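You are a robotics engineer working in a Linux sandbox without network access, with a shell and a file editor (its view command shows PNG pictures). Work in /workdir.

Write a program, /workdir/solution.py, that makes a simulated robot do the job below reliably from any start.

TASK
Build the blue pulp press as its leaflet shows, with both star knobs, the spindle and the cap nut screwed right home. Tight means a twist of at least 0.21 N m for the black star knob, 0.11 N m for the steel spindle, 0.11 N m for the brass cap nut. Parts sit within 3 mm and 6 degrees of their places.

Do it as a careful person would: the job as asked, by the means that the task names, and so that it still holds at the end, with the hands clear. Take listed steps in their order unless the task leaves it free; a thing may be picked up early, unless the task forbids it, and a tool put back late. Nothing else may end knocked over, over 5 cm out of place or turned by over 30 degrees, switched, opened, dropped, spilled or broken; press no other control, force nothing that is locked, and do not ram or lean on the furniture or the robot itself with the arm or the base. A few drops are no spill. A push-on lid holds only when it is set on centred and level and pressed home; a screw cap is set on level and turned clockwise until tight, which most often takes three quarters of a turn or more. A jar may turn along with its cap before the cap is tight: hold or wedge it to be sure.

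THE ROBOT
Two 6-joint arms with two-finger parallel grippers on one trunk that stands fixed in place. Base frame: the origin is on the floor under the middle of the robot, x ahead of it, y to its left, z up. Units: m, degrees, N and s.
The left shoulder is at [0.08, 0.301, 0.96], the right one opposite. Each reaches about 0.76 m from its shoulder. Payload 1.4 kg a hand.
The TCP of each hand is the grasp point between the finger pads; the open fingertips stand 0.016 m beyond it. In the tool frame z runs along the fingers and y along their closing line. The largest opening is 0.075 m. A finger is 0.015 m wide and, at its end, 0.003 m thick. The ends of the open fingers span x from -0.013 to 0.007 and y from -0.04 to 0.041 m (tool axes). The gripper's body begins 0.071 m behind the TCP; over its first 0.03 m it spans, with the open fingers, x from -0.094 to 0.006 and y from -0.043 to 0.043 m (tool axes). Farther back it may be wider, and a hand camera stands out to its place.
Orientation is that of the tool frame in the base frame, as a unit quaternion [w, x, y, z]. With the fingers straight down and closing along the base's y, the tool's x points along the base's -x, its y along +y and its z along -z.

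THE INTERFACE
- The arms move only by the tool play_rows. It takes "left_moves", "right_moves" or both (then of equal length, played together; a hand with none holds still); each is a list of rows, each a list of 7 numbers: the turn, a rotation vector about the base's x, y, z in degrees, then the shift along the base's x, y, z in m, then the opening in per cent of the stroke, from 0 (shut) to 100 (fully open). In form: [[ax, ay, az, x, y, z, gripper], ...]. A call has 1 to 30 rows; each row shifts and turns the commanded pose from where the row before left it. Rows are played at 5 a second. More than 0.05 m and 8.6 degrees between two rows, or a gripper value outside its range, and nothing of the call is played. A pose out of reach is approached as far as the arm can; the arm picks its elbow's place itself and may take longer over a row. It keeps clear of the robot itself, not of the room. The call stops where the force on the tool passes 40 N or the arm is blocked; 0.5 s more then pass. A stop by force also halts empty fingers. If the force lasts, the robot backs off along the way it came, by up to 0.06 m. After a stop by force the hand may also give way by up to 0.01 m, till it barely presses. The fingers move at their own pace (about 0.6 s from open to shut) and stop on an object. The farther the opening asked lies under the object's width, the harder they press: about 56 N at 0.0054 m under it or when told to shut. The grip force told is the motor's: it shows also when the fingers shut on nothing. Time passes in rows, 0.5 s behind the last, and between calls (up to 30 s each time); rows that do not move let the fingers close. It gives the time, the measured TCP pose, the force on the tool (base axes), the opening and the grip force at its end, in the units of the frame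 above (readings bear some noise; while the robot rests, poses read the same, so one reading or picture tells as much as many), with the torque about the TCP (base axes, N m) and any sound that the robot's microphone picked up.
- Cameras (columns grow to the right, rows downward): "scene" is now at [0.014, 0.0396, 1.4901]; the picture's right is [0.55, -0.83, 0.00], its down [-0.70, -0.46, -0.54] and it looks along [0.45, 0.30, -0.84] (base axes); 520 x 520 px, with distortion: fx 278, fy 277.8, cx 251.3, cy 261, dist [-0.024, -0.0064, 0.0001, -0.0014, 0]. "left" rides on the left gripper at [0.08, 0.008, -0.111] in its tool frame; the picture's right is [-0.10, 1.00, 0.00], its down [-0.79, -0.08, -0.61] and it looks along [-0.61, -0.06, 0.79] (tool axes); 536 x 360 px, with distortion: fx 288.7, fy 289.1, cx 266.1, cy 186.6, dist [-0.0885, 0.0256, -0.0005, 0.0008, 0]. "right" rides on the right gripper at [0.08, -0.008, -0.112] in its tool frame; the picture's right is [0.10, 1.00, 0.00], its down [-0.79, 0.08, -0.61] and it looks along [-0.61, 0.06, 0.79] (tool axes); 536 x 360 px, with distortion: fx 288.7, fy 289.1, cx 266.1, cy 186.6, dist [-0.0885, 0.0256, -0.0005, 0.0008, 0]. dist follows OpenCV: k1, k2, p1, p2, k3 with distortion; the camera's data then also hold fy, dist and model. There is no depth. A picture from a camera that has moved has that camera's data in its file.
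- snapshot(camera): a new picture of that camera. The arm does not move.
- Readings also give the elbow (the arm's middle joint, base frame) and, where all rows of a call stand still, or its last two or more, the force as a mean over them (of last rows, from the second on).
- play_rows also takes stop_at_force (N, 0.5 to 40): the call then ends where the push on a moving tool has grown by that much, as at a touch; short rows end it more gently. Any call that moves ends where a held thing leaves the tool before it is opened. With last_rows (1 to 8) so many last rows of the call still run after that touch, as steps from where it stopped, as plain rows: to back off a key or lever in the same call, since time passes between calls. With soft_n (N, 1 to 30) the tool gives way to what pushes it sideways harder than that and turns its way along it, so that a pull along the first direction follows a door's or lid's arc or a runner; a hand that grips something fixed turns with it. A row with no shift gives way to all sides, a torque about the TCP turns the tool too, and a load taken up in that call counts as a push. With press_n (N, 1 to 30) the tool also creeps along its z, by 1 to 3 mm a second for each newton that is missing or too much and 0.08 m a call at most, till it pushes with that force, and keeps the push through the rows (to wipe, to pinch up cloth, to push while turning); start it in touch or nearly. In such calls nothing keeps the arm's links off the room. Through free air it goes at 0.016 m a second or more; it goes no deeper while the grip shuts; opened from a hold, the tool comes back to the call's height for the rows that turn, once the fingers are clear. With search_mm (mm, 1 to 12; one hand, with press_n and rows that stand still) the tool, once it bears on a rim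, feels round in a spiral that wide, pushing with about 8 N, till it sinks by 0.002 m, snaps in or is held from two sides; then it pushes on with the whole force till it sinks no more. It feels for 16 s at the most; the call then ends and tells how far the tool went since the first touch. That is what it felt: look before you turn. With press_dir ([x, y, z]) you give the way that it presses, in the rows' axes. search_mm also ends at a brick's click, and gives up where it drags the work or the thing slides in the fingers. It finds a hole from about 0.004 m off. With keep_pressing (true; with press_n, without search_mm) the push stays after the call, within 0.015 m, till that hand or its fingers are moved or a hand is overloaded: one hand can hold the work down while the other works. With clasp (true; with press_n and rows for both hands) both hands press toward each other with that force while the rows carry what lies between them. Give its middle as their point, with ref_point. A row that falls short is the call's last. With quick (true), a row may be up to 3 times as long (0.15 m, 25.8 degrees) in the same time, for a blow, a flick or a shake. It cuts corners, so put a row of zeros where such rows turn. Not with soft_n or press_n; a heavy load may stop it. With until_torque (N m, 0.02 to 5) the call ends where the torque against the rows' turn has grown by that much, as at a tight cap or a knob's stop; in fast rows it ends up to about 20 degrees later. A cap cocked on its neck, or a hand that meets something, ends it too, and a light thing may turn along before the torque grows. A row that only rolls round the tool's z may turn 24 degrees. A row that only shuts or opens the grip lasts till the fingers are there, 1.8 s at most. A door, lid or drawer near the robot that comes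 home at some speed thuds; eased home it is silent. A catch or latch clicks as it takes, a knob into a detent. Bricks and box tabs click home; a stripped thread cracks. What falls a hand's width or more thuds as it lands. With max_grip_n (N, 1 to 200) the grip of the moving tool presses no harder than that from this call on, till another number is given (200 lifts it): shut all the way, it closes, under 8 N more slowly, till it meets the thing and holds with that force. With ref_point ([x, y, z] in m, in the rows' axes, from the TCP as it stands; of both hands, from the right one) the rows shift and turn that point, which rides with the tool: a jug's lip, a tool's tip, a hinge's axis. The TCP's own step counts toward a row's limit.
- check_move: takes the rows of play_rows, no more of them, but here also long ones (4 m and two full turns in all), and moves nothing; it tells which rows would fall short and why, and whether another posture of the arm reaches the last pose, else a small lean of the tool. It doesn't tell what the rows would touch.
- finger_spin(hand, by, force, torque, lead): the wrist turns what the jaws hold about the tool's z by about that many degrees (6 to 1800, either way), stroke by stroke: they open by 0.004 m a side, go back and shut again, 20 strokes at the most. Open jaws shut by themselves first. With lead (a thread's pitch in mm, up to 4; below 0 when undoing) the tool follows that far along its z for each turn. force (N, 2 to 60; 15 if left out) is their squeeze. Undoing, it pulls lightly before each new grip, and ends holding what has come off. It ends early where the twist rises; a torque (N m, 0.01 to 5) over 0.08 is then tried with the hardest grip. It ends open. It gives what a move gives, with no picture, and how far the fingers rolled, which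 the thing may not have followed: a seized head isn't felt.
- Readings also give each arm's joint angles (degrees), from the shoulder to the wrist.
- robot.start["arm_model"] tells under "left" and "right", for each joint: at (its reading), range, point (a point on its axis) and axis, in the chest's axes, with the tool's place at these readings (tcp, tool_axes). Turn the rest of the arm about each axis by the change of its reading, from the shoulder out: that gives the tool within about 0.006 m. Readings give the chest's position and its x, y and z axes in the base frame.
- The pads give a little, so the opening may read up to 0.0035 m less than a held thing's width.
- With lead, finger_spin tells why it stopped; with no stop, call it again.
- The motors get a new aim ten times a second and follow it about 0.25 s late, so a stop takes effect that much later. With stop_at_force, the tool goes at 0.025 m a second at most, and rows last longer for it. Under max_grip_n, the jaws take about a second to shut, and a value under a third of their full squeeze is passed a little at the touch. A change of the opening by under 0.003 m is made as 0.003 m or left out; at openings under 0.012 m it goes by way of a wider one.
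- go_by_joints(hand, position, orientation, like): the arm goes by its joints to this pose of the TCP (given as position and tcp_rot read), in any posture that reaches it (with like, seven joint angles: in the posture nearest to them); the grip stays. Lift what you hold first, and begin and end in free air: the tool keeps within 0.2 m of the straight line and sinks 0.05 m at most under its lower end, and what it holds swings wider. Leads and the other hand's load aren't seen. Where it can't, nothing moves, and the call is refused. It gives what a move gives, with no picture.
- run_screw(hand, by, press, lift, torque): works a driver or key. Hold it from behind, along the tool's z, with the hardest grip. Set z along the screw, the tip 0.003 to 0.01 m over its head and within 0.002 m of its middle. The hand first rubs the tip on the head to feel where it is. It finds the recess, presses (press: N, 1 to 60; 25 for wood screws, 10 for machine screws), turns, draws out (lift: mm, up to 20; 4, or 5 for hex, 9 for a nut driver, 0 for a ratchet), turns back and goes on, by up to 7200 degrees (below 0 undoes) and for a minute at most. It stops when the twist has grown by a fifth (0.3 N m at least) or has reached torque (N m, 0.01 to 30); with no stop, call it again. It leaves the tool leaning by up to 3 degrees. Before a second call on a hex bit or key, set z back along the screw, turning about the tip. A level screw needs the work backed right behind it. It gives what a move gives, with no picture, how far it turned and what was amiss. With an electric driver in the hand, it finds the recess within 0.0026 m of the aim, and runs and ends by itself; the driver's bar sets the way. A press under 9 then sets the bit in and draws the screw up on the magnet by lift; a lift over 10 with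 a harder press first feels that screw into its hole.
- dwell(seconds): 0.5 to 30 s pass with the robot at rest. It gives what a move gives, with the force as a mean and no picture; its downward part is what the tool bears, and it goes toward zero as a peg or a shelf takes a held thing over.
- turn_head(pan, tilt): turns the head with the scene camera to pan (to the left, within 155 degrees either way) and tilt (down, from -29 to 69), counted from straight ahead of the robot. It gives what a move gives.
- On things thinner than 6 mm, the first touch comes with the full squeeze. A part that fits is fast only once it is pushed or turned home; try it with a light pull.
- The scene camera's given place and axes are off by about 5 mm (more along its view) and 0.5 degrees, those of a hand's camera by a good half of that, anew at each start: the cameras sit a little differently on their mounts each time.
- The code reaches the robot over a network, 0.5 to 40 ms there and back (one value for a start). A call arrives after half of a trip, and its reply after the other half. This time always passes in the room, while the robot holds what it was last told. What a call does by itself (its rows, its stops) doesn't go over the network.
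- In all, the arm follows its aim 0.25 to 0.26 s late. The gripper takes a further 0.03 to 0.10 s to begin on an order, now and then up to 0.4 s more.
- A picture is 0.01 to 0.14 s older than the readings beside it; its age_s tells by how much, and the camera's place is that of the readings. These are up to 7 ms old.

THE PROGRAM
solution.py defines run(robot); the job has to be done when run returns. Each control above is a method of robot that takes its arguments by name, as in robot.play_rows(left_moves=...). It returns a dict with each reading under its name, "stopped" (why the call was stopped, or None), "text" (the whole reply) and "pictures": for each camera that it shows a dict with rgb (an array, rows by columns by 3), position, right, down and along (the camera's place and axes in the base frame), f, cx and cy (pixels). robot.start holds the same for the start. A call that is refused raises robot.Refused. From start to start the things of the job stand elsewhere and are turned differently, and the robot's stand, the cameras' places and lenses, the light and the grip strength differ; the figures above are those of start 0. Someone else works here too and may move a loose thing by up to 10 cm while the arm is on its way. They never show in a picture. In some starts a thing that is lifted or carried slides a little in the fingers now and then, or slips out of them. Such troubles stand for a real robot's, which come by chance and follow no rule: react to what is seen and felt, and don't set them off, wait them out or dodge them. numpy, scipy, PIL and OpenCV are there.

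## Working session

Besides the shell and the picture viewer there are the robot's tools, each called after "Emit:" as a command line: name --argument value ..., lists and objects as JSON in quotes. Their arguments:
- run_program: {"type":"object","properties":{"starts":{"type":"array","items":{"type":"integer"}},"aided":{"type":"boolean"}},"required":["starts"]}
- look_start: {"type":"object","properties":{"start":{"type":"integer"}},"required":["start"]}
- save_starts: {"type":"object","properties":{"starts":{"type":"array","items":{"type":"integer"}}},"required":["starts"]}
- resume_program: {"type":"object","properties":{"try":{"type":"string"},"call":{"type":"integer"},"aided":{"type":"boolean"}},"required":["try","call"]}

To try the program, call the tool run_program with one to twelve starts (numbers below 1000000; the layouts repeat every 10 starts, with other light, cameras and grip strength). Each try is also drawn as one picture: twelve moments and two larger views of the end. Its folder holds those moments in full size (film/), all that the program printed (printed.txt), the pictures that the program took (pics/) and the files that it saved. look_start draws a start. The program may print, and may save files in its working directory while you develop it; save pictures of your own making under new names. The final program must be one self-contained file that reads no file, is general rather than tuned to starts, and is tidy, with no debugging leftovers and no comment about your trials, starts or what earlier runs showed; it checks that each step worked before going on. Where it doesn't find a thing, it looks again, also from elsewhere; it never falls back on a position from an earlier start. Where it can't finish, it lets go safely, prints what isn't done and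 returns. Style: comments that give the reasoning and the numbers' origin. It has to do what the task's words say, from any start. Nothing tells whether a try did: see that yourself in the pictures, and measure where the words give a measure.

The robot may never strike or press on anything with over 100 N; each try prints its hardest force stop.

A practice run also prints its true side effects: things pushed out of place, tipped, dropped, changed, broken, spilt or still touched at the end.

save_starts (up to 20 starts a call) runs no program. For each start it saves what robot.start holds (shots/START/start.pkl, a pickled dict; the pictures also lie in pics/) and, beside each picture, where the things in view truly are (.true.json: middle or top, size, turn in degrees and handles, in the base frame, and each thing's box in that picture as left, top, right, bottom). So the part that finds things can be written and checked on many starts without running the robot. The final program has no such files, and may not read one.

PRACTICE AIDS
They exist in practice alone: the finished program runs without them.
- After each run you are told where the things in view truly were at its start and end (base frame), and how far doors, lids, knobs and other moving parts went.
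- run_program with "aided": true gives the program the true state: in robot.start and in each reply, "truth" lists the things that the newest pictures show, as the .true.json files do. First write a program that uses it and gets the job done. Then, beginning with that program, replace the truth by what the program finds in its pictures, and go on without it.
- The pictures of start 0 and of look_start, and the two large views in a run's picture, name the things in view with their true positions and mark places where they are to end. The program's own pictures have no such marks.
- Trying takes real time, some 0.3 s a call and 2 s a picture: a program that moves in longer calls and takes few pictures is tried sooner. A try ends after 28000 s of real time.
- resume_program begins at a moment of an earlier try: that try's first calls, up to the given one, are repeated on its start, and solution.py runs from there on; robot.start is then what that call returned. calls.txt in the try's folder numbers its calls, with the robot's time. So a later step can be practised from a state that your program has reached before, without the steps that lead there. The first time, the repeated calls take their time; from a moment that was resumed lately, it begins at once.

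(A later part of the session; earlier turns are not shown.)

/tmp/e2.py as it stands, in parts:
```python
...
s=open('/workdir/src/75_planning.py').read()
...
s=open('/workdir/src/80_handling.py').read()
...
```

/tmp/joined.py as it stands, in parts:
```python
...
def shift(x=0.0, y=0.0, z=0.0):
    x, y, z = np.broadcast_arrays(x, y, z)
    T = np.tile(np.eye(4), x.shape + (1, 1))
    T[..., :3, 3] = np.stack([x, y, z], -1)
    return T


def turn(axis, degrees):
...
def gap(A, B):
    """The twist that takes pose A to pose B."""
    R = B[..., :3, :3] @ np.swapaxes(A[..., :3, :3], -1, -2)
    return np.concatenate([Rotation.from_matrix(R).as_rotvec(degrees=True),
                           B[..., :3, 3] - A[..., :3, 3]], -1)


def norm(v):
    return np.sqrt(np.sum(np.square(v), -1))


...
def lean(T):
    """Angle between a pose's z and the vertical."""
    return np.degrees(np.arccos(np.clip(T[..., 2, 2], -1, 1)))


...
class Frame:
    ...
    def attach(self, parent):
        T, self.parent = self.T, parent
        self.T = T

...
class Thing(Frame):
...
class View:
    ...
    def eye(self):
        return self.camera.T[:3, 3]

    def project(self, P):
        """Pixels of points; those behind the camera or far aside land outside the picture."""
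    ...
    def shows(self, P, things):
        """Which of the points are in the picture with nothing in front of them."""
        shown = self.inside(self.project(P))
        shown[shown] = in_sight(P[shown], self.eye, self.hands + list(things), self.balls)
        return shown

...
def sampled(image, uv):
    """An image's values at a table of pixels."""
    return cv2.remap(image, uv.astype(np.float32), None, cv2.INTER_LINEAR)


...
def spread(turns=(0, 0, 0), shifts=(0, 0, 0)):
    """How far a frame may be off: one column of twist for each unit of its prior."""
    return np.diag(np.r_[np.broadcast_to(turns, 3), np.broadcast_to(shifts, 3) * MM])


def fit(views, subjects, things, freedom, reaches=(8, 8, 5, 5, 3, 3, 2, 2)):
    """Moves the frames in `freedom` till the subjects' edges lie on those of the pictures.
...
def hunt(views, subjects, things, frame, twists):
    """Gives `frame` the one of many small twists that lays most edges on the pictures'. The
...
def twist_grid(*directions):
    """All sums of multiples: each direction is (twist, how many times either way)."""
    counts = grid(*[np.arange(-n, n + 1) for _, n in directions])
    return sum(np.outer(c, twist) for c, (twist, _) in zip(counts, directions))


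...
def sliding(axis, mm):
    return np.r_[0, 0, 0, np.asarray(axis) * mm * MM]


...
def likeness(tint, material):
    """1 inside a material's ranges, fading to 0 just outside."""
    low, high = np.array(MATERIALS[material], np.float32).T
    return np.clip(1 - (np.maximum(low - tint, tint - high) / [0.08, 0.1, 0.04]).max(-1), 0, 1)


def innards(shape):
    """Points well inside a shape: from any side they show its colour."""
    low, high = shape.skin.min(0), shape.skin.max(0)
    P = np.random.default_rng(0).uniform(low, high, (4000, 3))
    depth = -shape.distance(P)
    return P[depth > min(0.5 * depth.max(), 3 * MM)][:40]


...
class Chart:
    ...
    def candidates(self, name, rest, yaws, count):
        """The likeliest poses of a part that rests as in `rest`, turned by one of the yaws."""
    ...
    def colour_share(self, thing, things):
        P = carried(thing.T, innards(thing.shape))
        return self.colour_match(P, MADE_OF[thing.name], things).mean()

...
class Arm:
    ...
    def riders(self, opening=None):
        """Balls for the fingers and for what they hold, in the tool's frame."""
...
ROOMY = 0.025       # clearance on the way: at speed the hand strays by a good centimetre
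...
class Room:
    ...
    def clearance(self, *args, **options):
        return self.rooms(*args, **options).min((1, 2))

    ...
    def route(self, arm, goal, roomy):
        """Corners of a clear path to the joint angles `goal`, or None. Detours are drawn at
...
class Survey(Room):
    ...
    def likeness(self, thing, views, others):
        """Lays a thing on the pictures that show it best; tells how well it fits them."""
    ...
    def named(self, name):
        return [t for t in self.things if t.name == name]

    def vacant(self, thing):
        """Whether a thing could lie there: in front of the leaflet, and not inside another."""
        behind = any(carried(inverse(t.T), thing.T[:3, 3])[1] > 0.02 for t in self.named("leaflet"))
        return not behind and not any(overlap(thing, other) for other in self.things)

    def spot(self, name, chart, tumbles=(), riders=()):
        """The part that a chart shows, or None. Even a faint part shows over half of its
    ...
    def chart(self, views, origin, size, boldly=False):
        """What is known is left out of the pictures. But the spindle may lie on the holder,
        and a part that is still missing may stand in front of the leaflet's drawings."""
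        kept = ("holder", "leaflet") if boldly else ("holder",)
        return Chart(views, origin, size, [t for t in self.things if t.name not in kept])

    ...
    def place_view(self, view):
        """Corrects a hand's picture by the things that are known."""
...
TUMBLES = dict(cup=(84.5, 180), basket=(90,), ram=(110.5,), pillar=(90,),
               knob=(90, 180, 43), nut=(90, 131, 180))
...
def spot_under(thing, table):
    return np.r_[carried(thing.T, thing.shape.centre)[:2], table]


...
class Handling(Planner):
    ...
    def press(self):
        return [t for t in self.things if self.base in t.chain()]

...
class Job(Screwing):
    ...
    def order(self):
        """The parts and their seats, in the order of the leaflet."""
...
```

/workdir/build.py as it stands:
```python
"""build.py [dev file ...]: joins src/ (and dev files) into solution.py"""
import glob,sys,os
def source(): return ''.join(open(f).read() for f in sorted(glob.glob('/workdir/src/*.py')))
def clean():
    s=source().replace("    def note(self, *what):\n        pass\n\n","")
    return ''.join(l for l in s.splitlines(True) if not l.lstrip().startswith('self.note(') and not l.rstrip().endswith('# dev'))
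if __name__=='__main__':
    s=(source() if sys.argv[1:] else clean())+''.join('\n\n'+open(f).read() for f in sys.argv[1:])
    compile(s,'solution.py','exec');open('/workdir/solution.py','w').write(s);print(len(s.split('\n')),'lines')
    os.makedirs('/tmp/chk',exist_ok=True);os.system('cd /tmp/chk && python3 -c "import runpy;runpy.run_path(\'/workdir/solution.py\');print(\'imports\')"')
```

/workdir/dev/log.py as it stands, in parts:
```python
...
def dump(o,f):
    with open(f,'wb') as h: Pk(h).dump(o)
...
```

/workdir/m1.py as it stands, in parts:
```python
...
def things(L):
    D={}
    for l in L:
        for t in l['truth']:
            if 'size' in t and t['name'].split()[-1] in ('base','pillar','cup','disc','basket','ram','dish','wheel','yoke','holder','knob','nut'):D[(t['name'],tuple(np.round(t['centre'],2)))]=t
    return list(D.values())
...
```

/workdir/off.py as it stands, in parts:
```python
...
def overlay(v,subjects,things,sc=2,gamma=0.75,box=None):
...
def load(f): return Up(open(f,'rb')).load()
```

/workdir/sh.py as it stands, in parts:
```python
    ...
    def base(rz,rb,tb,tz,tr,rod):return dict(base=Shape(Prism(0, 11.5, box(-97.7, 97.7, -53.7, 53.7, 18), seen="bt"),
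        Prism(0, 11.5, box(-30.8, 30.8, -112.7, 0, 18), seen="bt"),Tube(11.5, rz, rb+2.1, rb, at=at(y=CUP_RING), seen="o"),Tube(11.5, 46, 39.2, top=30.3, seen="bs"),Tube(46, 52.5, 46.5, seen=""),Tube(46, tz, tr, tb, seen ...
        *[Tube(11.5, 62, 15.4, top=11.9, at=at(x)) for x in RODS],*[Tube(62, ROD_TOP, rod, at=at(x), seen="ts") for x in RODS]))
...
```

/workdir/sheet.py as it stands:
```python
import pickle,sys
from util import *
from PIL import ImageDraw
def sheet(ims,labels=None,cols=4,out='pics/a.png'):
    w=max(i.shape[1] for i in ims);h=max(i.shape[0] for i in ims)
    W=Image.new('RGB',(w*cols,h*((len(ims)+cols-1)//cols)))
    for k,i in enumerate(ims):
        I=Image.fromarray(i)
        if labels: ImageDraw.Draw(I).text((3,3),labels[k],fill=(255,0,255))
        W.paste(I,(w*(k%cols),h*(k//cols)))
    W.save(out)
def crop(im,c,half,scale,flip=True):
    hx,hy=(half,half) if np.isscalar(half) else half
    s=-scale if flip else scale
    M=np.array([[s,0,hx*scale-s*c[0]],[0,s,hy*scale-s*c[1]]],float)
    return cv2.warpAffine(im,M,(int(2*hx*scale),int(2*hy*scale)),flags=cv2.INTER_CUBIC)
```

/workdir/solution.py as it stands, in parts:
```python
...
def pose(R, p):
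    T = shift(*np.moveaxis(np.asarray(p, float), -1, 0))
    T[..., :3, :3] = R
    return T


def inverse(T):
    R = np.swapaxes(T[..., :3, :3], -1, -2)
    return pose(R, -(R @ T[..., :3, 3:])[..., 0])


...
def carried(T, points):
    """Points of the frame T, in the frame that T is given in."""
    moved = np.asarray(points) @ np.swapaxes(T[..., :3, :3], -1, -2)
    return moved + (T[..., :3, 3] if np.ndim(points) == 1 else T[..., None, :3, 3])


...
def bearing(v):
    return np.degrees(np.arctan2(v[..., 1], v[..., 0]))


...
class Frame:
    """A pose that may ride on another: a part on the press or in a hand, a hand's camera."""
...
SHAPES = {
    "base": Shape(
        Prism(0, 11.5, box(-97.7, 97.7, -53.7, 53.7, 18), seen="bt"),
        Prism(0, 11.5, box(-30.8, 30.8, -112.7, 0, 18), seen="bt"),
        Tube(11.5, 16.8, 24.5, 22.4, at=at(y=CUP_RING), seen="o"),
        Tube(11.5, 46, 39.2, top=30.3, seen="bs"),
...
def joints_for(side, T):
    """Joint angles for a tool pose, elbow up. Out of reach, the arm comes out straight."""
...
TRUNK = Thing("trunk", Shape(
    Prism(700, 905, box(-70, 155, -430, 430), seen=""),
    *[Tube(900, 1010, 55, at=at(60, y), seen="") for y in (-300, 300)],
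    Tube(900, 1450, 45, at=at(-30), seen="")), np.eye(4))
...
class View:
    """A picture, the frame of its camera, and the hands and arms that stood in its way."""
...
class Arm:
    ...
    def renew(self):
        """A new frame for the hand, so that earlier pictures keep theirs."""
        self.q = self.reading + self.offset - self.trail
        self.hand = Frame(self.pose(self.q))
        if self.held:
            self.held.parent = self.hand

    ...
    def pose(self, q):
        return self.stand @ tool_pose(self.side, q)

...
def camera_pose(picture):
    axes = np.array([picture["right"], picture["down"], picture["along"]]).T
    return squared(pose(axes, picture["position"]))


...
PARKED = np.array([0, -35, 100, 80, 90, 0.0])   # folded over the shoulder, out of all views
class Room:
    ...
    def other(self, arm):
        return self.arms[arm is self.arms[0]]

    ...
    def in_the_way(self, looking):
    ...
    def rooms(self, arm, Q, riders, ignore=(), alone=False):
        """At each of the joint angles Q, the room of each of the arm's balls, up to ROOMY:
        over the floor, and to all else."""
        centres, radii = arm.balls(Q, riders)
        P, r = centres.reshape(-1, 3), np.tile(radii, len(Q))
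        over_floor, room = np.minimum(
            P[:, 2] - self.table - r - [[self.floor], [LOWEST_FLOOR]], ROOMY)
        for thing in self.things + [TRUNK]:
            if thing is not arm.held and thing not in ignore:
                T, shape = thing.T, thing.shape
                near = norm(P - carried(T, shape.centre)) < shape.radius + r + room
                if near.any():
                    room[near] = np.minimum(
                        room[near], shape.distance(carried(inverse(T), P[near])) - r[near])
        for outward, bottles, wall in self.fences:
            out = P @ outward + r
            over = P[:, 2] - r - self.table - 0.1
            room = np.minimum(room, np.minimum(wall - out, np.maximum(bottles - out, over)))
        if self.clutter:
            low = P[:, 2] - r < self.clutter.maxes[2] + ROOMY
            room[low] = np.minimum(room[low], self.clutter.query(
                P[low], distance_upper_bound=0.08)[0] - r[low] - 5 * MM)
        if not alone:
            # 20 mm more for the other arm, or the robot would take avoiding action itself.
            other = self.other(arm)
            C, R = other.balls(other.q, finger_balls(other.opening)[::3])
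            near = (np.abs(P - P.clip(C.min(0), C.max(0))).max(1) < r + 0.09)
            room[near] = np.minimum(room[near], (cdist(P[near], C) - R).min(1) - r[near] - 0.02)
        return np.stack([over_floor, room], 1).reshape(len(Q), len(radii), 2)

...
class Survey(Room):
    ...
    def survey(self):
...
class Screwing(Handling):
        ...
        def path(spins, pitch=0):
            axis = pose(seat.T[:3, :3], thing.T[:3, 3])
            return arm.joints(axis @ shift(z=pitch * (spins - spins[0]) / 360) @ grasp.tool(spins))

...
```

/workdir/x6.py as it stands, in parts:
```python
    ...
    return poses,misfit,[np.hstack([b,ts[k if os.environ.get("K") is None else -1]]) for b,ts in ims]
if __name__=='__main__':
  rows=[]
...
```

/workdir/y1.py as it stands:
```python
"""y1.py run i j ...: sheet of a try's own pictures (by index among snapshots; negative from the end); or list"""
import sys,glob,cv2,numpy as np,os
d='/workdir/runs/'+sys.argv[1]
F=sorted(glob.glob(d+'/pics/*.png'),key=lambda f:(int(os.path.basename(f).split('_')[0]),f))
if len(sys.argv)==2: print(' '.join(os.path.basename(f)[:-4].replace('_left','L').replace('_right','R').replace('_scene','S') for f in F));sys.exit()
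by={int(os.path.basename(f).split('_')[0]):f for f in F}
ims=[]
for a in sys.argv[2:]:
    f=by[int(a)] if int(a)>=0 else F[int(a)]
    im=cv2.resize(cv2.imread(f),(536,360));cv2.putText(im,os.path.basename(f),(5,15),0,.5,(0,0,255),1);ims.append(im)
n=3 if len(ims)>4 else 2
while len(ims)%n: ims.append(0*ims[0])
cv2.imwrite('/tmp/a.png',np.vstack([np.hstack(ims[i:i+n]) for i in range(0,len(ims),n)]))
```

```bash
cd /workdir && cat off.py; ls -l --time-style=+%H:%M runs/030_*/printed.txt | awk '{print $6,$7}'; grep -l "left the tool" runs/*/dev.txt | while read f; do echo "$f: $(grep -B12 -m1 'left the tool' $f | grep -E ' (plan|hold) ' | tail -1 | cut -c1-60) || $(grep -A40 -m1 'left the tool' $f | grep -m1 'believed' | cut -c1-130)"; done
```

```text
"""offline helpers: from off import *"""
import sys,types,pickle,json,glob,time,os
import build
_m=types.ModuleType('solution');sys.modules['solution']=_m
open('/tmp/joined.py','w').write(build.source())
exec(compile(build.source(),'/tmp/joined.py','exec'),_m.__dict__)
globals().update({k:v for k,v in _m.__dict__.items() if not k.startswith('__')})
from sheet import sheet,crop
np.set_printoptions(suppress=True,precision=2,linewidth=170)
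class Still:
    def __init__(s,n): s.start=pickle.load(open(f'/workdir/shots/{n}/start.pkl','rb'))
    def snapshot(s,camera): return s.start
def true_things(T):
    out=[]
    for t in T:
        n=t['name'].split()[-1]
        if n not in SHAPES: continue
        c=np.array(t['centre']);Y=turn('z',t.get('yaw',0)+0.)
        if n=='spindle' and t.get('tilt',0)>30: P=shift(*c)@Y@turn('y',-t['tilt'])@at(z=-43)
        else:
            z=t['foot_top_z'][0] if 'foot_top_z' in t else c[2]-SHAPES[n].centre[2]
            P=shift(c[0],c[1],z)@Y@at(y={'base':29.5,'dish':14}.get(n,0))
        out.append(Thing(n,SHAPES[n],P))
    return out
def shot_truth(n):
    th={}
    for c in ['scene','left','right']:
        for t in json.load(open(f'/workdir/shots/{n}/pics/000_{c}.true.json'))['things']: th[(t['name'],tuple(t['centre']))]=t
    return list(th.values())
def overlay(v,subjects,things,sc=2,gamma=0.75,box=None):
    im=cv2.resize((255*(v.rgb/255.)**gamma).astype(np.uint8),None,fx=sc,fy=sc,interpolation=cv2.INTER_CUBIC)
    for t in subjects:
        P,uv,n,sh=v.edges(t,things)
        if not len(P):continue
        d,w=v.match(uv,n,2)
        for p,ok in zip(uv,(abs(d)<1)&(w>0.1)):
            x,y=((p+.5)*sc-.5).round().astype(int);im[y:y+2,x:x+2]=(0,255,0) if ok else (255,0,0)
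    if box is not None:
        c=((v.project(box[0])+.5)*sc).astype(int);h=int(box[1]*sc);im=cv2.getRectSubPix(im,(2*h,2*h),(float(c[0]),float(c[1])))
    return im
import builtins;builtins.SOL=_m.__dict__
def _ss(s,d): s.__dict__.update(d);s.slope=slopes(s.rgb)
View.__setstate__=_ss
class Up(pickle.Unpickler):
    def persistent_load(s,k): return SHAPES[k[1:]] if k[0]=='S' else TRUNK if k=='T' else None
def load(f): return Up(open(f,'rb')).load()
04:18 runs/030_start150/printed.txt
03:37 runs/030_start151/printed.txt
04:40 runs/030_start152/printed.txt
04:28 runs/030_start153/printed.txt
04:25 runs/030_start154/printed.txt
03:20 runs/030_start155/printed.txt
04:05 runs/030_start156/printed.txt
03:31 runs/030_start157/printed.txt
04:33 runs/030_start158/printed.txt
04:22 runs/030_start159/printed.txt
runs/018_start17/dev.txt:  || 
runs/020_start30/dev.txt: [222] plan cup 0.76 0 15 142.50 82.50 True || 
runs/020_start32/dev.txt: [1147] hold #154 0.77 inhand [ 4.4  0.1 -1.7] 45.70 || 
runs/020_start34/dev.txt:  || 
runs/020_start35/dev.txt: [491] hold #69 0.77 inhand [-1.5 -0.1  7.9] 45.90 || 
runs/020_start38/dev.txt:  || 
runs/023_start40/dev.txt: [807] hold #132 0.50 inhand [-2.1 -1.8 27.5] -96.00 || 
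runs/023_start49/dev.txt:  || 
runs/024_start50/dev.txt: [458] plan pillar 1.00 0 25 15.00 30.00 True ||    truth [([0.437, 0.214, 0.78], 74.0, 0), ([0.357, 0.435, 0.842], 4.0, 0)] believed [0.44, 0.218, 0.779]
runs/024_start56/dev.txt:  || 
runs/025_start68/dev.txt: [592] plan knob 0.85 1 45 15.00 157.50 True ||    truth [([0.483, -0.368, 0.75], -20.0, 0), ([0.488, -0.23, 0.75], -178.0, 180)] believed [0.497, -0.232, 0.744]
runs/026_start89/dev.txt: [185] hold #17 0.91 0.88 0.79 [-0.  -0.3 -0.4 -0.1  0.2 -0.3 ||    truth [([0.315, 0.304, 0.011], -119.0, 0)] believed [0.294, 0.218, 0.852]
runs/027_start109/dev.txt:  ||    truth [([0.444, 0.048, 0.78], 75.0, 0), ([0.328, 0.173, 0.78], -46.0, 0)] believed [0.335, 0.176, 0.773]
runs/029_start140/dev.txt: [198] plan basket 1.00 0 25 15.00 0.0000 True ||    truth [([0.395, 0.515, 0.77], -129.0, 0)] believed [0.395, 0.521, 0.766]
runs/029_start141/dev.txt: [446] plan yoke 0.75 1 30 345.00 165.00 True ||    truth [([0.346, -0.118, 0.751], 102.0, 0)] believed [0.344, -0.119, 0.747]
runs/029_start144/dev.txt: [1266] plan nut 0.84 1 40 75.00 120.00 True ||    truth [([0.651, -0.304, 0.75], -13.0, 0)] believed [0.664, -0.308, 0.743]
runs/029_start148/dev.txt: [754] plan knob 0.86 1 40 30.00 157.50 True ||    truth [([0.543, -0.385, 0.75], 172.0, 180), ([0.56, -0.045, 0.91], 165.0, 0)] believed [0.549, -0.392, 0.744]
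runs/029_start149/dev.txt: [1025] hold #110 0.52 0.51 0.35 [ 0.2 -0.3 -0.1 -0.8 -0.6 -0 ||    truth [([0.509, 0.165, 0.755], -68.0, 90)] believed [0.516, 0.165, 0.748]
```

```bash
cd /workdir && cat > rp.py <<'E'
"""replay of a try's pictures: R=Replay(run,start); s=R.job(); s.survey()"""
from off import *
import solution as S
class End(Exception):pass
class Replay:
    class Refused(Exception):pass
    def __init__(s,run,n):
        s.start=pickle.load(open(f'/workdir/shots/{n}/start.pkl','rb'));s.d=f'/workdir/runs/{run}_start{n}/pics/'
        s.F=sorted([(int(os.path.basename(f).split('_')[0]),os.path.basename(f).split('_')[1][:-4]) for f in glob.glob(s.d+'*.png')])[3:];s.i=0
    def seek(s,n): s.i=[a for a,b in s.F].index(n)
    def pic(s,n,c):
        p=json.load(open(s.d+'%03d_%s.json'%(n,c)));p['rgb']=cv2.imread(s.d+'%03d_%s.png'%(n,c))[:,:,::-1].copy();return p
    def turn_head(s,**k):pass
    def job(s):
        j=J(s);j.nominal={a.name:a.mount for a in j.arms};return j
def put(j,arm,p):
    T=camera_pose(p)@inverse(j.nominal[arm.name]);arm.reading=joints_for(arm.side,T);arm.trail=0;arm.renew()
class J(Job):
    quiet=False
    def note(s,kind,*a):
        if not s.quiet:print('  ',s.robot.F[s.robot.i-1],kind,*[np.round(x,3) if isinstance(x,(float,tuple)) else x for x in a if not isinstance(x,(View,Thing)) and not (isinstance(x,list) and x and isinstance(x[0],(View,Thing)))])
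    def travel(s,arm,goal,insist=True):
        arm.stand=arm.usual_stand;arm.reading=goal-arm.offset;arm.trail=0;arm.opening=arm.asked;arm.renew();return True
    def vantages(s,arm,target,near,far,n=12000):
        Q=np.array([PARKED]);return Q,arm.pose(Q)@arm.mount
    def look(s,arm=None):
        R=s.robot
        if R.i>=len(R.F):raise End()
        n,c=R.F[R.i];R.i+=1;p=R.pic(n,c)
        if arm:
            if c!=arm.name:print('other arm',n,c);arm=s.other(arm)
            put(s,arm,p)
        return View(p,Frame(arm.mount,arm.hand) if arm else s.head,*s.in_the_way(arm))
import copyreg
class Pk(pickle.Pickler):
    def persistent_id(s,o):
        if isinstance(o,Shape):
            for k,v in SHAPES.items():
                if v is o:return 'S'+k
        if o is TRUNK:return 'T'
        if isinstance(o,Replay):return 'R'
def surveyed(run,n):
    R=Replay(run,n);f=f'/tmp/sv_{run}_{n}.pkl'
    if os.path.exists(f):
        j,R.i=load(f);j.robot=R
        for a in j.arms:a.robot=R
        return j
    j=R.job();j.survey();Pk(open(f,'wb')).dump((j,R.i));return j
def show(j): print([(t.name,(carried(t.T,t.shape.centre)*1e3).round().astype(int).tolist(),round(bearing(t.T[:3,0]))) for t in j.things])
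if __name__=='__main__':
    import rp
    for n in sys.argv[2:]:
        j=rp.surveyed(sys.argv[1],int(n));print(n,j.robot.F[j.robot.i-1]);show(j)
E
(python3 rp.py 030 157 151 156 > /tmp/o1.txt 2>&1 & python3 rp.py 030 158 155 > /tmp/o2.txt 2>&1; wait); grep -v " spot " /tmp/o1.txt /tmp/o2.txt -h | cut -c1-700; grep "spot cup" /tmp/o1.txt | head -3
```

```text
Traceback (most recent call last):
  File "/workdir/rp.py", line 53, in <module>
    j=rp.surveyed(sys.argv[1],int(n));print(n,j.robot.F[j.robot.i-1]);show(j)
  File "/workdir/rp.py", line 48, in surveyed
    j=R.job();j.survey();Pk(open(f,'wb')).dump((j,R.i));return j
              ~~~~~~~~^^
  File "/tmp/joined.py", line 1814, in survey
    views = [self.find_base()] + self.calibrate()
             ~~~~~~~~~~~~~~^^
  File "/tmp/joined.py", line 1484, in find_base
    chart = Chart([view], shift(0.48, 0, self.table), (0.8, 1.4))
  File "/tmp/joined.py", line 827, in __init__
    self.open = [unblocked(v, known, origin[2, 3]) for v in views]
                 ~~~~~~~~~^^^^^^^^^^^^^^^^^^^^^^^^
  File "/tmp/joined.py", line 809, in unblocked
    xy = cv2.undistortPoints(np.c_[u, v][:, None], np.r_[lens, [[0, 0, 1]]], view.lens)[:, 0]
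         ~~~~~~~~~~~~~~~~~~~^^^^^^^^^^^^^^^^^^^^^^^^^^^^^^^^^^^^^^^^^^^^^^^^^^^^^^^^^^^
cv2.error: OpenCV(4.12.0) :-1: error: (-5:Bad argument) in function 'undistortPoints'
> Overload resolution failed:
>  - distCoeffs is not a numpy array, neither a scalar
>  - Expected Ptr<cv::UMat> for argument 'distCoeffs'

Traceback (most recent call last):
  File "/workdir/rp.py", line 53, in <module>
    j=rp.surveyed(sys.argv[1],int(n));print(n,j.robot.F[j.robot.i-1]);show(j)
  File "/workdir/rp.py", line 48, in surveyed
    j=R.job();j.survey();Pk(open(f,'wb')).dump((j,R.i));return j
              ~~~~~~~~^^
  File "/tmp/joined.py", line 1814, in survey
    views = [self.find_base()] + self.calibrate()
             ~~~~~~~~~~~~~~^^
  File "/tmp/joined.py", line 1484, in find_base
    chart = Chart([view], shift(0.48, 0, self.table), (0.8, 1.4))
  File "/tmp/joined.py", line 827, in __init__
    self.open = [unblocked(v, known, origin[2, 3]) for v in views]
                 ~~~~~~~~~^^^^^^^^^^^^^^^^^^^^^^^^
  File "/tmp/joined.py", line 809, in unblocked
    xy = cv2.undistortPoints(np.c_[u, v][:, None], np.r_[lens, [[0, 0, 1]]], view.lens)[:, 0]
         ~~~~~~~~~~~~~~~~~~~^^^^^^^^^^^^^^^^^^^^^^^^^^^^^^^^^^^^^^^^^^^^^^^^^^^^^^^^^^^
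cv2.error: OpenCV(4.12.0) :-1: error: (-5:Bad argument) in function 'undistortPoints'
> Overload resolution failed:
>  - distCoeffs is not a numpy array, neither a scalar
>  - Expected Ptr<cv::UMat> for argument 'distCoeffs'
```

```bash
cd /workdir && sed -i "s/p=json.load(open(s.d+'%03d_%s.json'%(n,c)));/p=json.load(open(s.d+'%03d_%s.json'%(n,c)));p['dist']=np.array(p['dist'],float);/" rp.py
(python3 rp.py 030 157 151 156 > /tmp/o1.txt 2>&1 & python3 rp.py 030 158 155 > /tmp/o2.txt 2>&1; wait); grep -v " spot " /tmp/o1.txt /tmp/o2.txt -h | cut -c1-600; grep "spot cup" /tmp/o1.txt | head -3
```

```text
   (76, 'right') glints [np.float64(21.0), np.float64(18.1), np.float64(12.9), np.float64(9.7), np.float64(5.3), np.float64(13.5), np.float64(0.0), np.float64(2.1), np.float64(3.6), np.float64(0.6)]
   (88, 'right') spindle 35.313
157 (88, 'right')
[('base', [485, 30, 823], -90), ('leaflet', [746, -72, 869], -91), ('yoke', [333, -64, 746], -91), ('holder', [510, -130, 758], -90), ('ram', [517, 310, 765], -90), ('wheel', [368, -281, 747], -90), ('knob', [491, -278, 745], -90), ('knob', [471, -344, 745], -63), ('nut', [489, -217, 745], -90), ('dish', [342, 243, 746], -129), ('basket', [481, 186, 765], -90), ('disc', [349, 87, 742], -90), ('cup', [660, 258, 751], -90), ('pillar', [508, -170, 775], -90), ('pillar', [603, 52, 775], -90), ('spindle', [614, -123, 749], 76)]
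   (77, 'right') glints [np.float64(27.7), np.float64(27.6), np.float64(5.0), np.float64(1.3), np.float64(-0.3), np.float64(6.1), np.float64(12.6), np.float64(23.1), np.float64(7.2)]
   (88, 'right') spindle 39.17
151 (88, 'right')
[('base', [478, -118, 824], -90), ('leaflet', [782, -55, 870], -84), ('yoke', [317, -203, 747], -79), ('holder', [510, -272, 759], -91), ('ram', [607, 123, 766], -90), ('wheel', [375, -469, 748], -90), ('knob', [386, -345, 746], -92), ('knob', [617, -459, 746], -55), ('nut', [520, -343, 746], -90), ('dish', [342, 140, 747], -37), ('basket', [484, 53, 766], -90), ('disc', [337, -28, 743], -90), ('cup', [519, 179, 752], -90), ('pillar', [671, -430, 776], -90), ('pillar', [630, -108, 776], -90), ('spindle', [615, -274, 750], -128)]
   (80, 'right') glints [np.float64(23.0), np.float64(21.3), np.float64(23.0), np.float64(11.7), np.float64(7.4), np.float64(5.3), np.float64(-5.8), np.float64(23.0), np.float64(-12.7)]
   (91, 'right') spindle 40.72
156 (91, 'right')
[('base', [482, 135, 819], -89), ('leaflet', [779, 208, 865], -89), ('yoke', [348, 11, 742], -92), ('holder', [467, -37, 755], -81), ('ram', [535, 435, 761], -89), ('wheel', [606, -218, 743], -89), ('knob', [406, -231, 742], -79), ('knob', [568, -131, 742], -50), ('nut', [649, -124, 741], -89), ('dish', [395, 402, 742], 172), ('basket', [511, 293, 761], -89), ('disc', [327, 191, 738], -89), ('cup', [401, 277, 747], -89), ('pillar', [351, -143, 771], -89), ('pillar', [650, 135, 771], -89), ('spindle', [641, -55, 745], 83)]
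   (80, 'right') glints [np.float64(25.2), np.float64(22.5), np.float64(12.5), np.float64(7.1), np.float64(5.1), np.float64(7.9), np.float64(-1.9), np.float64(22.6), np.float64(5.2), np.float64(1.6)]
   (93, 'right') spindle 33.113
158 (93, 'right')
[('base', [538, -126, 822], -91), ('leaflet', [857, -101, 869], -95), ('yoke', [363, -320, 745], 82), ('holder', [574, -309, 758], -90), ('ram', [703, 182, 764], -91), ('wheel', [468, -477, 746], -91), ('knob', [487, -374, 745], -93), ('knob', [451, -294, 745], -60), ('nut', [626, -415, 744], -91), ('dish', [409, 112, 745], 80), ('basket', [549, 123, 764], -91), ('disc', [396, -3, 741], -91), ('cup', [591, 16, 751], -91), ('pillar', [362, -129, 774], -91), ('pillar', [425, -181, 774], -91), ('spindle', [670, -279, 749], 173)]
   (74, 'right') glints [np.float64(27.3), np.float64(13.1), np.float64(25.5), np.float64(11.5), np.float64(-0.7), np.float64(2.6), np.float64(-0.4), np.float64(9.0), np.float64(-0.0), np.float64(-10.1)]
   (87, 'right') spindle 44.173
155 (87, 'right')
[('base', [484, -26, 822], -91), ('leaflet', [810, -85, 869], -85), ('yoke', [337, -127, 745], -83), ('holder', [508, -187, 758], -91), ('ram', [616, 268, 764], -91), ('wheel', [370, -350, 746], -91), ('knob', [458, -266, 745], -73), ('knob', [531, -299, 745], -42), ('nut', [540, -383, 744], -91), ('dish', [407, 168, 745], 62), ('basket', [589, 146, 764], -91), ('disc', [334, 22, 741], -91), ('cup', [458, 279, 750], -91), ('pillar', [405, -154, 774], -91), ('pillar', [633, -63, 774], -91), ('spindle', [633, -221, 749], 94)]
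   (76, 'right') spot cup [(0, np.float64(0.6772842763010004)), (0, np.float64(0.1375741652473305)), (0, np.float64(0.12454073155517296)), (0, np.float64(0.1366424386011592))]
   (77, 'right') spot cup [(0, np.float64(0.8283127518155667)), (0, np.float64(0.23888723163934894)), (0, np.float64(0.11533792913332419)), (0, np.float64(0.16394155675926392))]
   (80, 'right') spot cup [(0, np.float64(0.7018571713843904)), (0, np.float64(0.1317544280167873)), (0, np.float64(0.14850028284885647)), (0, np.float64(0.13337607654183353))]
```

```bash
cd /workdir && cat > y2.py <<'E'
from rp import *
j=surveyed('030',157);R=j.robot;cup=j.named('cup')[0];R.seek(98)
last=spot_under(cup,j.table);j.things.remove(cup)
tr=Thing('cup',SHAPES['cup'],shift(.706,.218,j.table))
V=[]
for k in range(3):
    v=j.look(j.arms[0]);h0=v.camera.parent.T;j.place_view(v);print('place',(gap(h0,v.camera.parent.T)*[1,1,1,1e3,1e3,1e3]).round(1));V.append(v)
    if k:
        ch=j.chart(V,shift(*last),(.34,.34))
        print([(T[:3,3]*1e3).round().tolist() for T in ch.candidates('cup',np.eye(4),[0],6)])
        f=j.spot('cup',ch,TUMBLES['cup']);print(f and f.T[:3,3])
        t=Thing('cup',SHAPES['cup'],tr.T);print('true',j.vacant(t),j.likeness(t,V,j.things),ch.colour_share(t,j.things),t.T[:3,3]*1e3)
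        for v,ti in zip(V,ch.tints):
            P=carried(t.T,innards(t.shape));print(len(P),np.median(sampled(ti,v.project(P)[None])[0],0),v.shows(P,j.things).mean())
cv2.imwrite('/tmp/a.png',np.hstack([overlay(v,[t],j.things+[t],4,box=(t.T[:3,3],60)) for v in V])[:,:,::-1])
E
python3 y2.py 2>&1 | sed 's/np.float64//g' | cut -c1-420
```

```text
place [-0.2  0.2 -0.2  0.  -1.9 -3.3]
place [ 0.   0.1 -0.   3.  -1.9  0.1]
[[705.0, 219.0, 735.0], [531.0, 377.0, 735.0], [691.0, 211.0, 735.0], [743.0, 199.0, 735.0], [603.0, 309.0, 735.0], [495.0, 389.0, 735.0]]
   (102, 'left') spot cup [(0, (0.23192334882090465)), (0, (0.03358643941325064)), (0, (0.11186488571664822)), (0, (0.02017833576509755)), (85, (0.08085689220748843)), (85, (0.04183763276694064)), (85, (0.2363565624356713)), (85, (0.028593334087330176)), (180, (0.23578755621775443)), (180, (-0.029299735259705563)), (180, (0.17465999555891737))]
None
true False 0.7324101730353697 0.9681024312237163 [707.25 218.54 734.86]
40 [ 0.81  0.02 -0.01] 1.0
40 [ 0.79  0.03 -0.  ] 1.0
place [-0.1  0.3  0.1 -0.5  0.8 -2. ]
[[705.0, 219.0, 735.0], [531.0, 377.0, 735.0], [651.0, 231.0, 735.0], [495.0, 389.0, 735.0], [689.0, 221.0, 735.0], [791.0, 131.0, 735.0]]
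   (105, 'left') spot cup [(0, (0.23192334882090465)), (0, (0.08474443975082148)), (0, (0.11186488571664822)), (0, (0.12535276888077568)), (85, (0.08085689220748843)), (84, (0.22175100764922892)), (84, (0.07138319221348965)), (85, (0.2133292811373547)), (180, (0.23578755621775443)), (180, (0.042369198043392224)), (180, (0.17465999555891737))]
None
true False 0.7166386111711412 0.9813043839675336 [707.13 218.48 734.86]
40 [ 0.81  0.02 -0.01] 1.0
40 [ 0.79  0.03 -0.  ] 1.0
40 [ 0.84  0.03 -0.01] 1.0
```

```bash
cd /workdir && cat > y3.py <<'E'
from rp import *
j=surveyed('030',158);R=j.robot;j.quiet=True
steps=list(j.order())
for t,seat in steps[:5]: t.attach(j.base);t.T=seat.T
B=j.base.T
for n,c in R.F:
    if n<425 or n>790 or c!='left': continue
    R.seek(n);arm=j.arms[c=='right'];arm.opening=.075;v=j.look(arm)
    best=None
    for yaw in (0,3,6):
        j.base.T=B@turn('z',yaw);arm.renew();v.camera.parent=arm.hand;h0=arm.hand.T
        hunt([v],j.press(),j.things,arm.hand,twist_grid(*[(sliding(a,1.2),8) for a in v.camera.T[:3,:2].T]))
        f,iv,_=fit([v],j.press(),j.things,{arm.hand:spread(.4,3),j.base:spread((0,0,3),(3,3,0))},(8,6,6,4,4,3,2,2))
        m=np.average([f[t] for t in f],weights=[iv[t] for t in f])
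        if best is None or m>best[0]:best=m,round(sum(iv.values())),(gap(B,j.base.T)*[1,1,1,1e3,1e3,1e3]).round(1)[2:5],(gap(h0,arm.hand.T)*[1,1,1,1e3,1e3,1e3]).round(1)
    print(n,c,'%.2f'%best[0],*best[1:])
E
python3 y3.py 2>&1 | cut -c1-200
```

```text
425 left 0.51 412 [ 6.9 -1.5  0.5] [ 0.  -0.2 -0.  -3.3 -7.5 -0.6]
435 left 0.59 268 [ 7.8 -1.1  1.2] [ 0.2 -0.  -0.  -4.3 -9.2 -1.4]
463 left 0.71 488 [6.  0.3 4.5] [-0.6 -0.1 -0.   3.2 -4.1 -3.5]
469 left 0.70 486 [6.  0.4 4.8] [-0.5 -0.1 -0.   3.1 -4.3 -3.3]
478 left 0.70 484 [ 6.  -0.1  4.7] [-0.6 -0.1  0.   2.5 -4.3 -3.3]
485 left 0.68 482 [ 6.1 -0.   4.6] [-0.6 -0.1  0.   2.4 -4.3 -3.2]
494 left 0.68 475 [6.  0.4 4.4] [-0.6 -0.1 -0.   3.2 -3.9 -3.2]
500 left 0.68 475 [ 6.  -0.   4.6] [-0.6 -0.1  0.   2.4 -4.2 -3.6]
511 left 0.68 465 [6.  0.4 4.5] [-0.6 -0.1 -0.   3.1 -4.  -3.3]
518 left 0.69 690 [ 6.3 -2.7  4.7] [-0.1 -0.   0.  -0.8 -6.7 -2.1]
527 left 0.67 689 [ 6.3 -2.6  4.9] [-0.1 -0.   0.  -0.8 -6.8 -2.1]
537 left 0.70 683 [ 6.3 -3.   4.4] [-0.1 -0.   0.1 -1.4 -7.1 -2. ]
548 left 0.68 689 [ 6.3 -2.7  4.6] [-0.1  0.   0.  -0.5 -6.7 -2.2]
561 left 0.62 701 [ 3.3 -0.8  4.2] [ 0.2  0.1 -0.1  1.8 -3.5 -1.1]
593 left 0.72 153 [ 7.  -0.4  1.1] [ 0.1 -0.2 -0.   0.2 -0.9  0.5]
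603 left 0.69 151 [ 6.8 -0.8  1.4] [ 0.1 -0.1 -0.  -0.6 -1.3  0.4]
611 left 0.72 148 [ 7.  -0.9  1.8] [ 0.4 -0.1 -0.  -0.4 -1.8  0. ]
620 left 0.62 144 [ 6.5 -0.3  0.2] [ 0.2 -0.1 -0.  -1.3  0.1  1.9]
628 left 0.52 403 [ 7.6 -1.8  1.1] [ 0.1 -0.3 -0.1 -3.2 -4.3  0.4]
633 left 0.55 401 [ 7.5 -1.2  0.1] [-0.4 -0.4 -0.  -3.8 -3.3  0.9]
649 left 0.55 403 [ 7.6 -0.9  0.1] [-0.3 -0.5 -0.  -4.1 -3.3  0.8]
658 left 0.55 402 [ 7.6 -2.8  1.7] [ 0.2 -0.3 -0.1 -3.2 -5.5  0.1]
667 left 0.54 403 [ 7.5 -0.9  0.3] [-0.4 -0.5 -0.  -4.1 -3.4  1. ]
672 left 0.54 402 [ 7.6 -2.7  1.8] [ 0.1 -0.3 -0.1 -3.2 -5.6  0.4]
715 left 0.55 231 [ 6.6  0.5 -0.4] [ 0.   0.  -0.  -4.  -0.8  1.1]
720 left 0.55 231 [ 6.6  0.3 -0.4] [-0.   0.2 -0.  -4.9 -1.3  1.1]
726 left 0.56 231 [ 6.5  0.3 -0.6] [-0.   0.2 -0.  -4.9 -1.1  1.3]
736 left 0.57 222 [ 5.9 -0.3  1.3] [ 0.4 -0.  -0.1 -4.3 -3.   0.2]
742 left 0.55 228 [ 6.8  0.  -0.3] [-0.2  0.2 -0.  -4.6 -1.4  1.1]
750 left 0.54 220 [ 6.4  0.6 -0.6] [ 0.1  0.   0.  -5.4 -0.9  2.8]
757 left 0.74 79 [ 0.6 -0.1 -0.2] [-0.1 -0.  -0.  -9.1  0.2 -2.7]
765 left 0.80 72 [ 5.7 -0.2  1.3] [ 0.3  0.   0.  -1.2 -1.  -0.1]
779 left 0.48 65 [ 6.4 -0.1  0.1] [ 0.1  0.  -0.  -0.3  0.4  2.4]
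```

```bash
cd /workdir && sed -i 's/n<425 or n>790 or c!=.left./n<160 or n>426/; s/for t,seat in steps\[:5\]: t.attach(j.base);t.T=seat.T//; s/    best=None/    best=None\n    for (t,seat),m in zip(steps,(187,236,301,370,435)):\n        if n>=m and not t.parent: j.base.T=B;t.attach(j.base);t.T=seat.T/' y3.py && python3 y3.py 2>&1 | awk '$4>150' | cut -c1-100 | head -40
```

```text
164 left 0.59 759 [ 0.2 -0.5  0.7] [-0.1  0.1  0.  -0.3 -1.5 -1.3]
165 right 0.70 523 [0.6 0.  0.9] [ 0.5 -0.1 -0.  -0.  -0.9 -1. ]
169 left 0.61 773 [ 0.3 -0.2  0.4] [ 0.1  0.   0.  -1.2 -2.3 -2.1]
170 right 0.68 511 [ 0.5 -0.1  0.9] [ 0.5 -0.2 -0.1  0.1 -0.9 -1.3]
176 left 0.60 773 [ 0.3 -0.1  0.1] [ 0.1  0.1 -0.  -1.8 -3.1 -1.9]
177 right 0.69 507 [0.6 0.5 0.9] [ 0.6 -0.1 -0.   0.5 -1.5 -1.2]
187 left 0.76 957 [-0.1 -0.  -0. ] [ 0.3  0.1  0.  -2.2 -2.7 -2.7]
188 right 0.69 589 [ 0.4 -0.8  0.1] [ 0.5 -0.4 -0.   0.8 -0.1 -2.5]
212 right 0.68 433 [-0.4  0.4 -0.3] [ 0.  -0.1  0.1  0.8  2.3 -0.4]
217 right 0.69 434 [-0.4  0.3 -0.3] [ 0.  -0.   0.1  1.   2.4 -0.7]
218 left 0.76 602 [ 0.2 -0.9  1.6] [-0.4  0.1  0.1 -2.4 -1.6 -4.5]
227 right 0.61 756 [-0.5 -0.4 -0.2] [ 0.3  0.3  0.1  0.4  0.2 -0.5]
228 left 0.71 592 [ 0.1 -0.1  1.1] [-0.5  0.1  0.  -0.6 -1.5 -4.5]
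236 right 0.69 890 [ 0.1 -0.4  0.2] [-0.   0.3  0.1  0.8  0.9 -2. ]
237 left 0.80 680 [-0.1  0.7  0.6] [-0.2  0.1 -0.   0.8 -1.  -3.6]
245 right 0.67 426 [ 5.6 -1.3  0.9] [-0.2  0.2 -0.1  1.6 -9.3 -0. ]
247 right 0.77 286 [ 5.  -0.8  0.9] [ 0.1  0.1 -0.1  1.8 -5.7  1.1]
256 right 0.77 437 [ 5.5 -1.  -0.1] [-0.2  0.4  0.1  0.7 -8.2 -0.8]
260 right 0.69 1039 [ 5.6 -0.2 -0.4] [ 0.   0.1 -0.   2.1 -9.  -0.6]
264 right 0.68 1029 [ 5.5 -0.3  0.1] [ 0.   0.1 -0.1  2.1 -8.3 -0.6]
265 left 0.66 606 [ 5.8 -1.5  5.3] [-0.3  0.1 -0.1  1.3 -5.3 -1.9]
273 right 0.68 1073 [ 5.8 -0.3  0.1] [-0.   0.2 -0.1  2.3 -9.5 -1.4]
274 left 0.66 584 [ 5.7 -1.5  5.8] [ 0.   0.2 -0.1  1.  -5.8 -1.6]
279 right 0.69 1080 [ 5.9 -0.3  0.2] [ 0.   0.3  0.   2.2 -9.6 -1.2]
280 left 0.65 575 [ 5.7 -1.3  6.1] [ 0.1  0.3 -0.1  1.8 -5.6 -1.3]
286 right 0.68 1099 [ 5.7 -0.4 -0.3] [-0.   0.3 -0.   2.  -9.1 -1.6]
287 left 0.67 565 [ 5.7 -1.6  5.6] [-0.1  0.1 -0.1  1.  -5.6 -1.5]
301 right 0.78 1145 [ 6.2 -0.  -0.2] [-0.1  0.  -0.1  2.  -9.2  0.3]
302 left 0.65 668 [ 5.4 -2.2  5.3] [ 0.2  0.2 -0.1  0.7 -5.7 -1. ]
332 right 0.63 807 [ 6.3 -1.4 -0.3] [-0.1  0.3 -0.1  0.8 -8.  -0.8]
336 right 0.62 808 [ 6.3 -1.5 -0.3] [-0.1  0.4 -0.1  0.8 -8.  -0.9]
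337 left 0.72 730 [6.  0.4 5.9] [-0.   0.  -0.   3.3 -6.1 -2.6]
346 right 0.59 806 [ 6.3 -2.1 -0.5] [-0.2  0.5 -0.1  0.8 -9.1 -1.5]
347 left 0.68 726 [5.9 0.6 6.6] [ 0.   0.1 -0.1  3.1 -6.7 -2.5]
358 right 0.59 818 [ 6.4 -1.8 -0.4] [-0.2  0.5 -0.   0.8 -9.2 -1.7]
359 left 0.69 728 [5.9 0.5 6.3] [-0.2  0.1 -0.   3.1 -6.7 -2.9]
370 right 0.67 676 [ 6.8 -2.1 -0.5] [-0.2  0.6 -0.1  1.  -9.1 -1.9]
371 left 0.76 735 [6.  2.3 6.2] [-0.   0.1 -0.1  5.  -6.7 -2.5]
397 left 0.56 259 [ 6.3  0.6 -0.3] [ 0.2  0.2 -0.  -4.3 -4.7  2.3]
401 left 0.60 252 [ 6.3  0.6 -0.3] [ 0.3  0.2 -0.  -4.3 -4.7  2.1]
```

```bash
cd /workdir && python3 y1.py 030_start158 227 236 237 245 && sed -n 214,226p runs/030_start158/calls.txt | tr '\n' ';'
```

```text
214 387.9 s play_rows;215 390.2 s play_rows;216 391.3 s play_rows;217 392.4 s play_rows;218 393.1 s play_rows;219 394.8 s play_rows;220 397.4 s play_rows;221 397.4 s snapshot;222 400.7 s play_rows;223 403.1 s play_rows;224 405.2 s play_rows;225 405.2 s snapshot;226 406.5 s go_by_joints;
```

View /tmp/a.png

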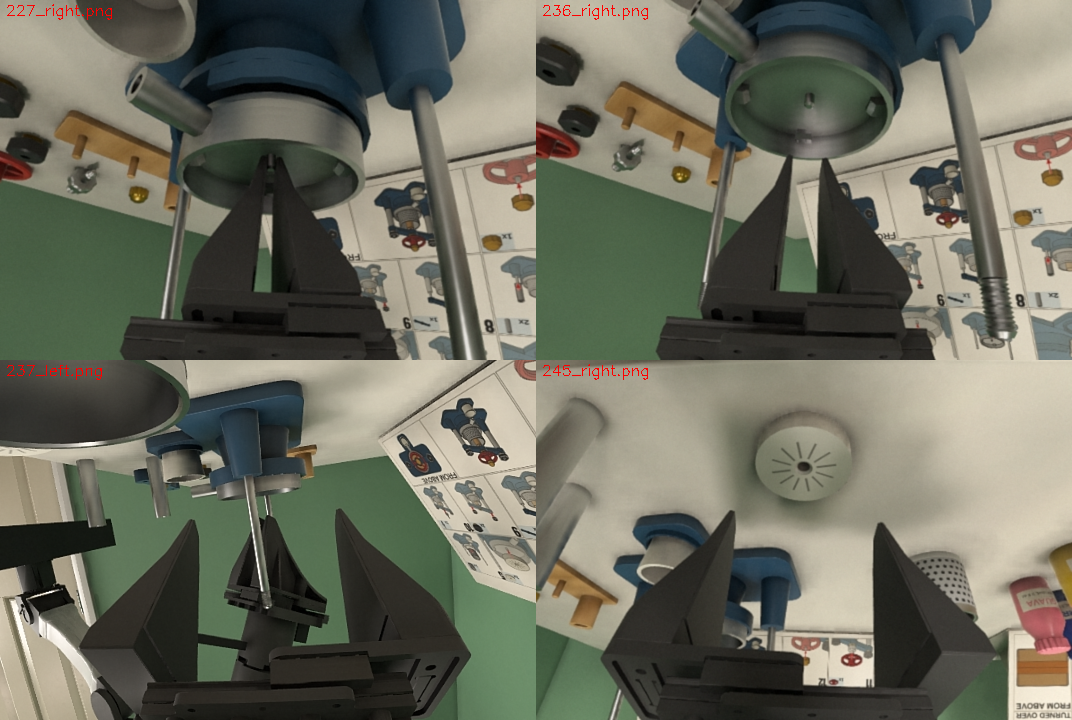

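```bash
cd /workdir && sed -n 226,233p runs/030_start158/calls.txt | tr '\n' ';'; cat > y4.py <<'E'
from rp import *
j=surveyed('030',158);R=j.robot;j.quiet=True
steps=list(j.order())
for t,seat in steps[:2]: t.attach(j.base);t.T=seat.T
a=j.arms[1];put(j,a,R.pic(245,'right'));goal=a.q
l=j.arms[0];put(j,l,R.pic(237,'left'));print('left',l.hand.T[:3,3],j.clearance(l,l.q[None],l.riders()))
for n in (212,227,236):
    put(j,a,R.pic(n,'right'));a.opening=.016;print(n,(inverse(j.base.T)@a.hand.T)[:3,3]*1e3,lean(a.hand.T),a.q,j.clearance(a,a.q[None],a.riders())*1e3)
print('left park',len(j.route(l,PARKED,ROOMY)))
l.reading=PARKED-l.offset;l.renew()
for k in range(4):
    C=j.route(a,goal,ROOMY);Q=np.concatenate([np.linspace(p,q,12) for p,q in zip([a.q]+C,C)])
    things=j.things;j.things=[j.base];print(len(C),(j.clearance(a,Q,a.riders())*1e3).round().astype(int));j.things=things
    print([(carried(inverse(j.base.T),a.pose(q)[:3,3])*1e3).round().tolist() for q in C])
E
python3 y4.py
```

```text
226 406.5 s go_by_joints;227 411.4 s play_rows;228 412.1 s play_rows;229 412.2 s snapshot;230 412.2 s snapshot;231 416.1 s play_rows;232 417.2 s play_rows;233 418.3 s play_rows;left [0.59 0.05 0.85] [0.03]
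212 [-2.49 -0.73 98.77] 149.57844736683668 [ 23.52  60.47  48.11  59.61 117.75  66.69] [5.97]
227 [-3.88 -3.51 86.44] 149.63854888853098 [ 23.78  60.33  51.18  56.79 117.73  66.65] [5.15]
236 [ -2.86  -3.67 116.87] 149.91090868442288 [ 23.68  60.73  43.38  65.03 117.76  66.67] [8.97]
left park 2
2 [ 9  9 10 12 14 16 18 21 24 25 25 25 25 25 25 25 25 25 25 25 25 25 25 25]
[[-16.0, -43.0, 130.0], [-124.0, -177.0, 72.0]]
2 [ 9  9 11 13 16 19 23 25 25 25 25 25 25 25 25 25 25 25 25 25 25 25 25 25]
[[-10.0, -60.0, 114.0], [-124.0, -177.0, 72.0]]
2 [ 9 11 13 17 20 25 25 25 25 25 25 25 25 25 25 25 25 25 25 25 25 25 25 25]
[[-9.0, -57.0, 141.0], [-124.0, -177.0, 72.0]]
2 [ 9  7  9 14 17 20 21 22 25 25 25 25 25 25 25 25 25 25 25 25 25 25 25 25]
[[-64.0, -97.0, 110.0], [-124.0, -177.0, 72.0]]
```

```bash
cd /workdir && cat > y5.py <<'E'
from off import *
for d in sorted(glob.glob('runs/02[3-9]_*/calls.pkl')):
    try:C=load(d)['calls']
    except Exception as e:print(d,e);continue
    last=None;out=[]
    for i,(n,k,r) in enumerate(C):
        for t in r.get('truth') or []:
            if t['name'].endswith('base'):
                p=np.r_[np.array(t['centre'][:2])*1e3,t['yaw']]
                if last is not None and (norm(p[:2]-last[:2])>2.5 or abs(p[2]-last[2])>1.5): out.append((i,(p-last).round().tolist()));last=p
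                if last is None:last=p
    if out:print(d,len(C),out)
print('done')
E
timeout 550 python3 y5.py; ls -d runs/02[3-9]_* | wc -l
```

```text
runs/024_start53/calls.pkl 1502 [(996, [4.0, -1.0, -3.0])]
runs/026_start82/calls.pkl 1384 [(103, [-21.0, -57.0, 12.0]), (105, [-3.0, -6.0, 3.0])]
runs/026_start83/calls.pkl 1324 [(673, [4.0, 0.0, 0.0]), (674, [-4.0, 0.0, 0.0])]
done
64
```

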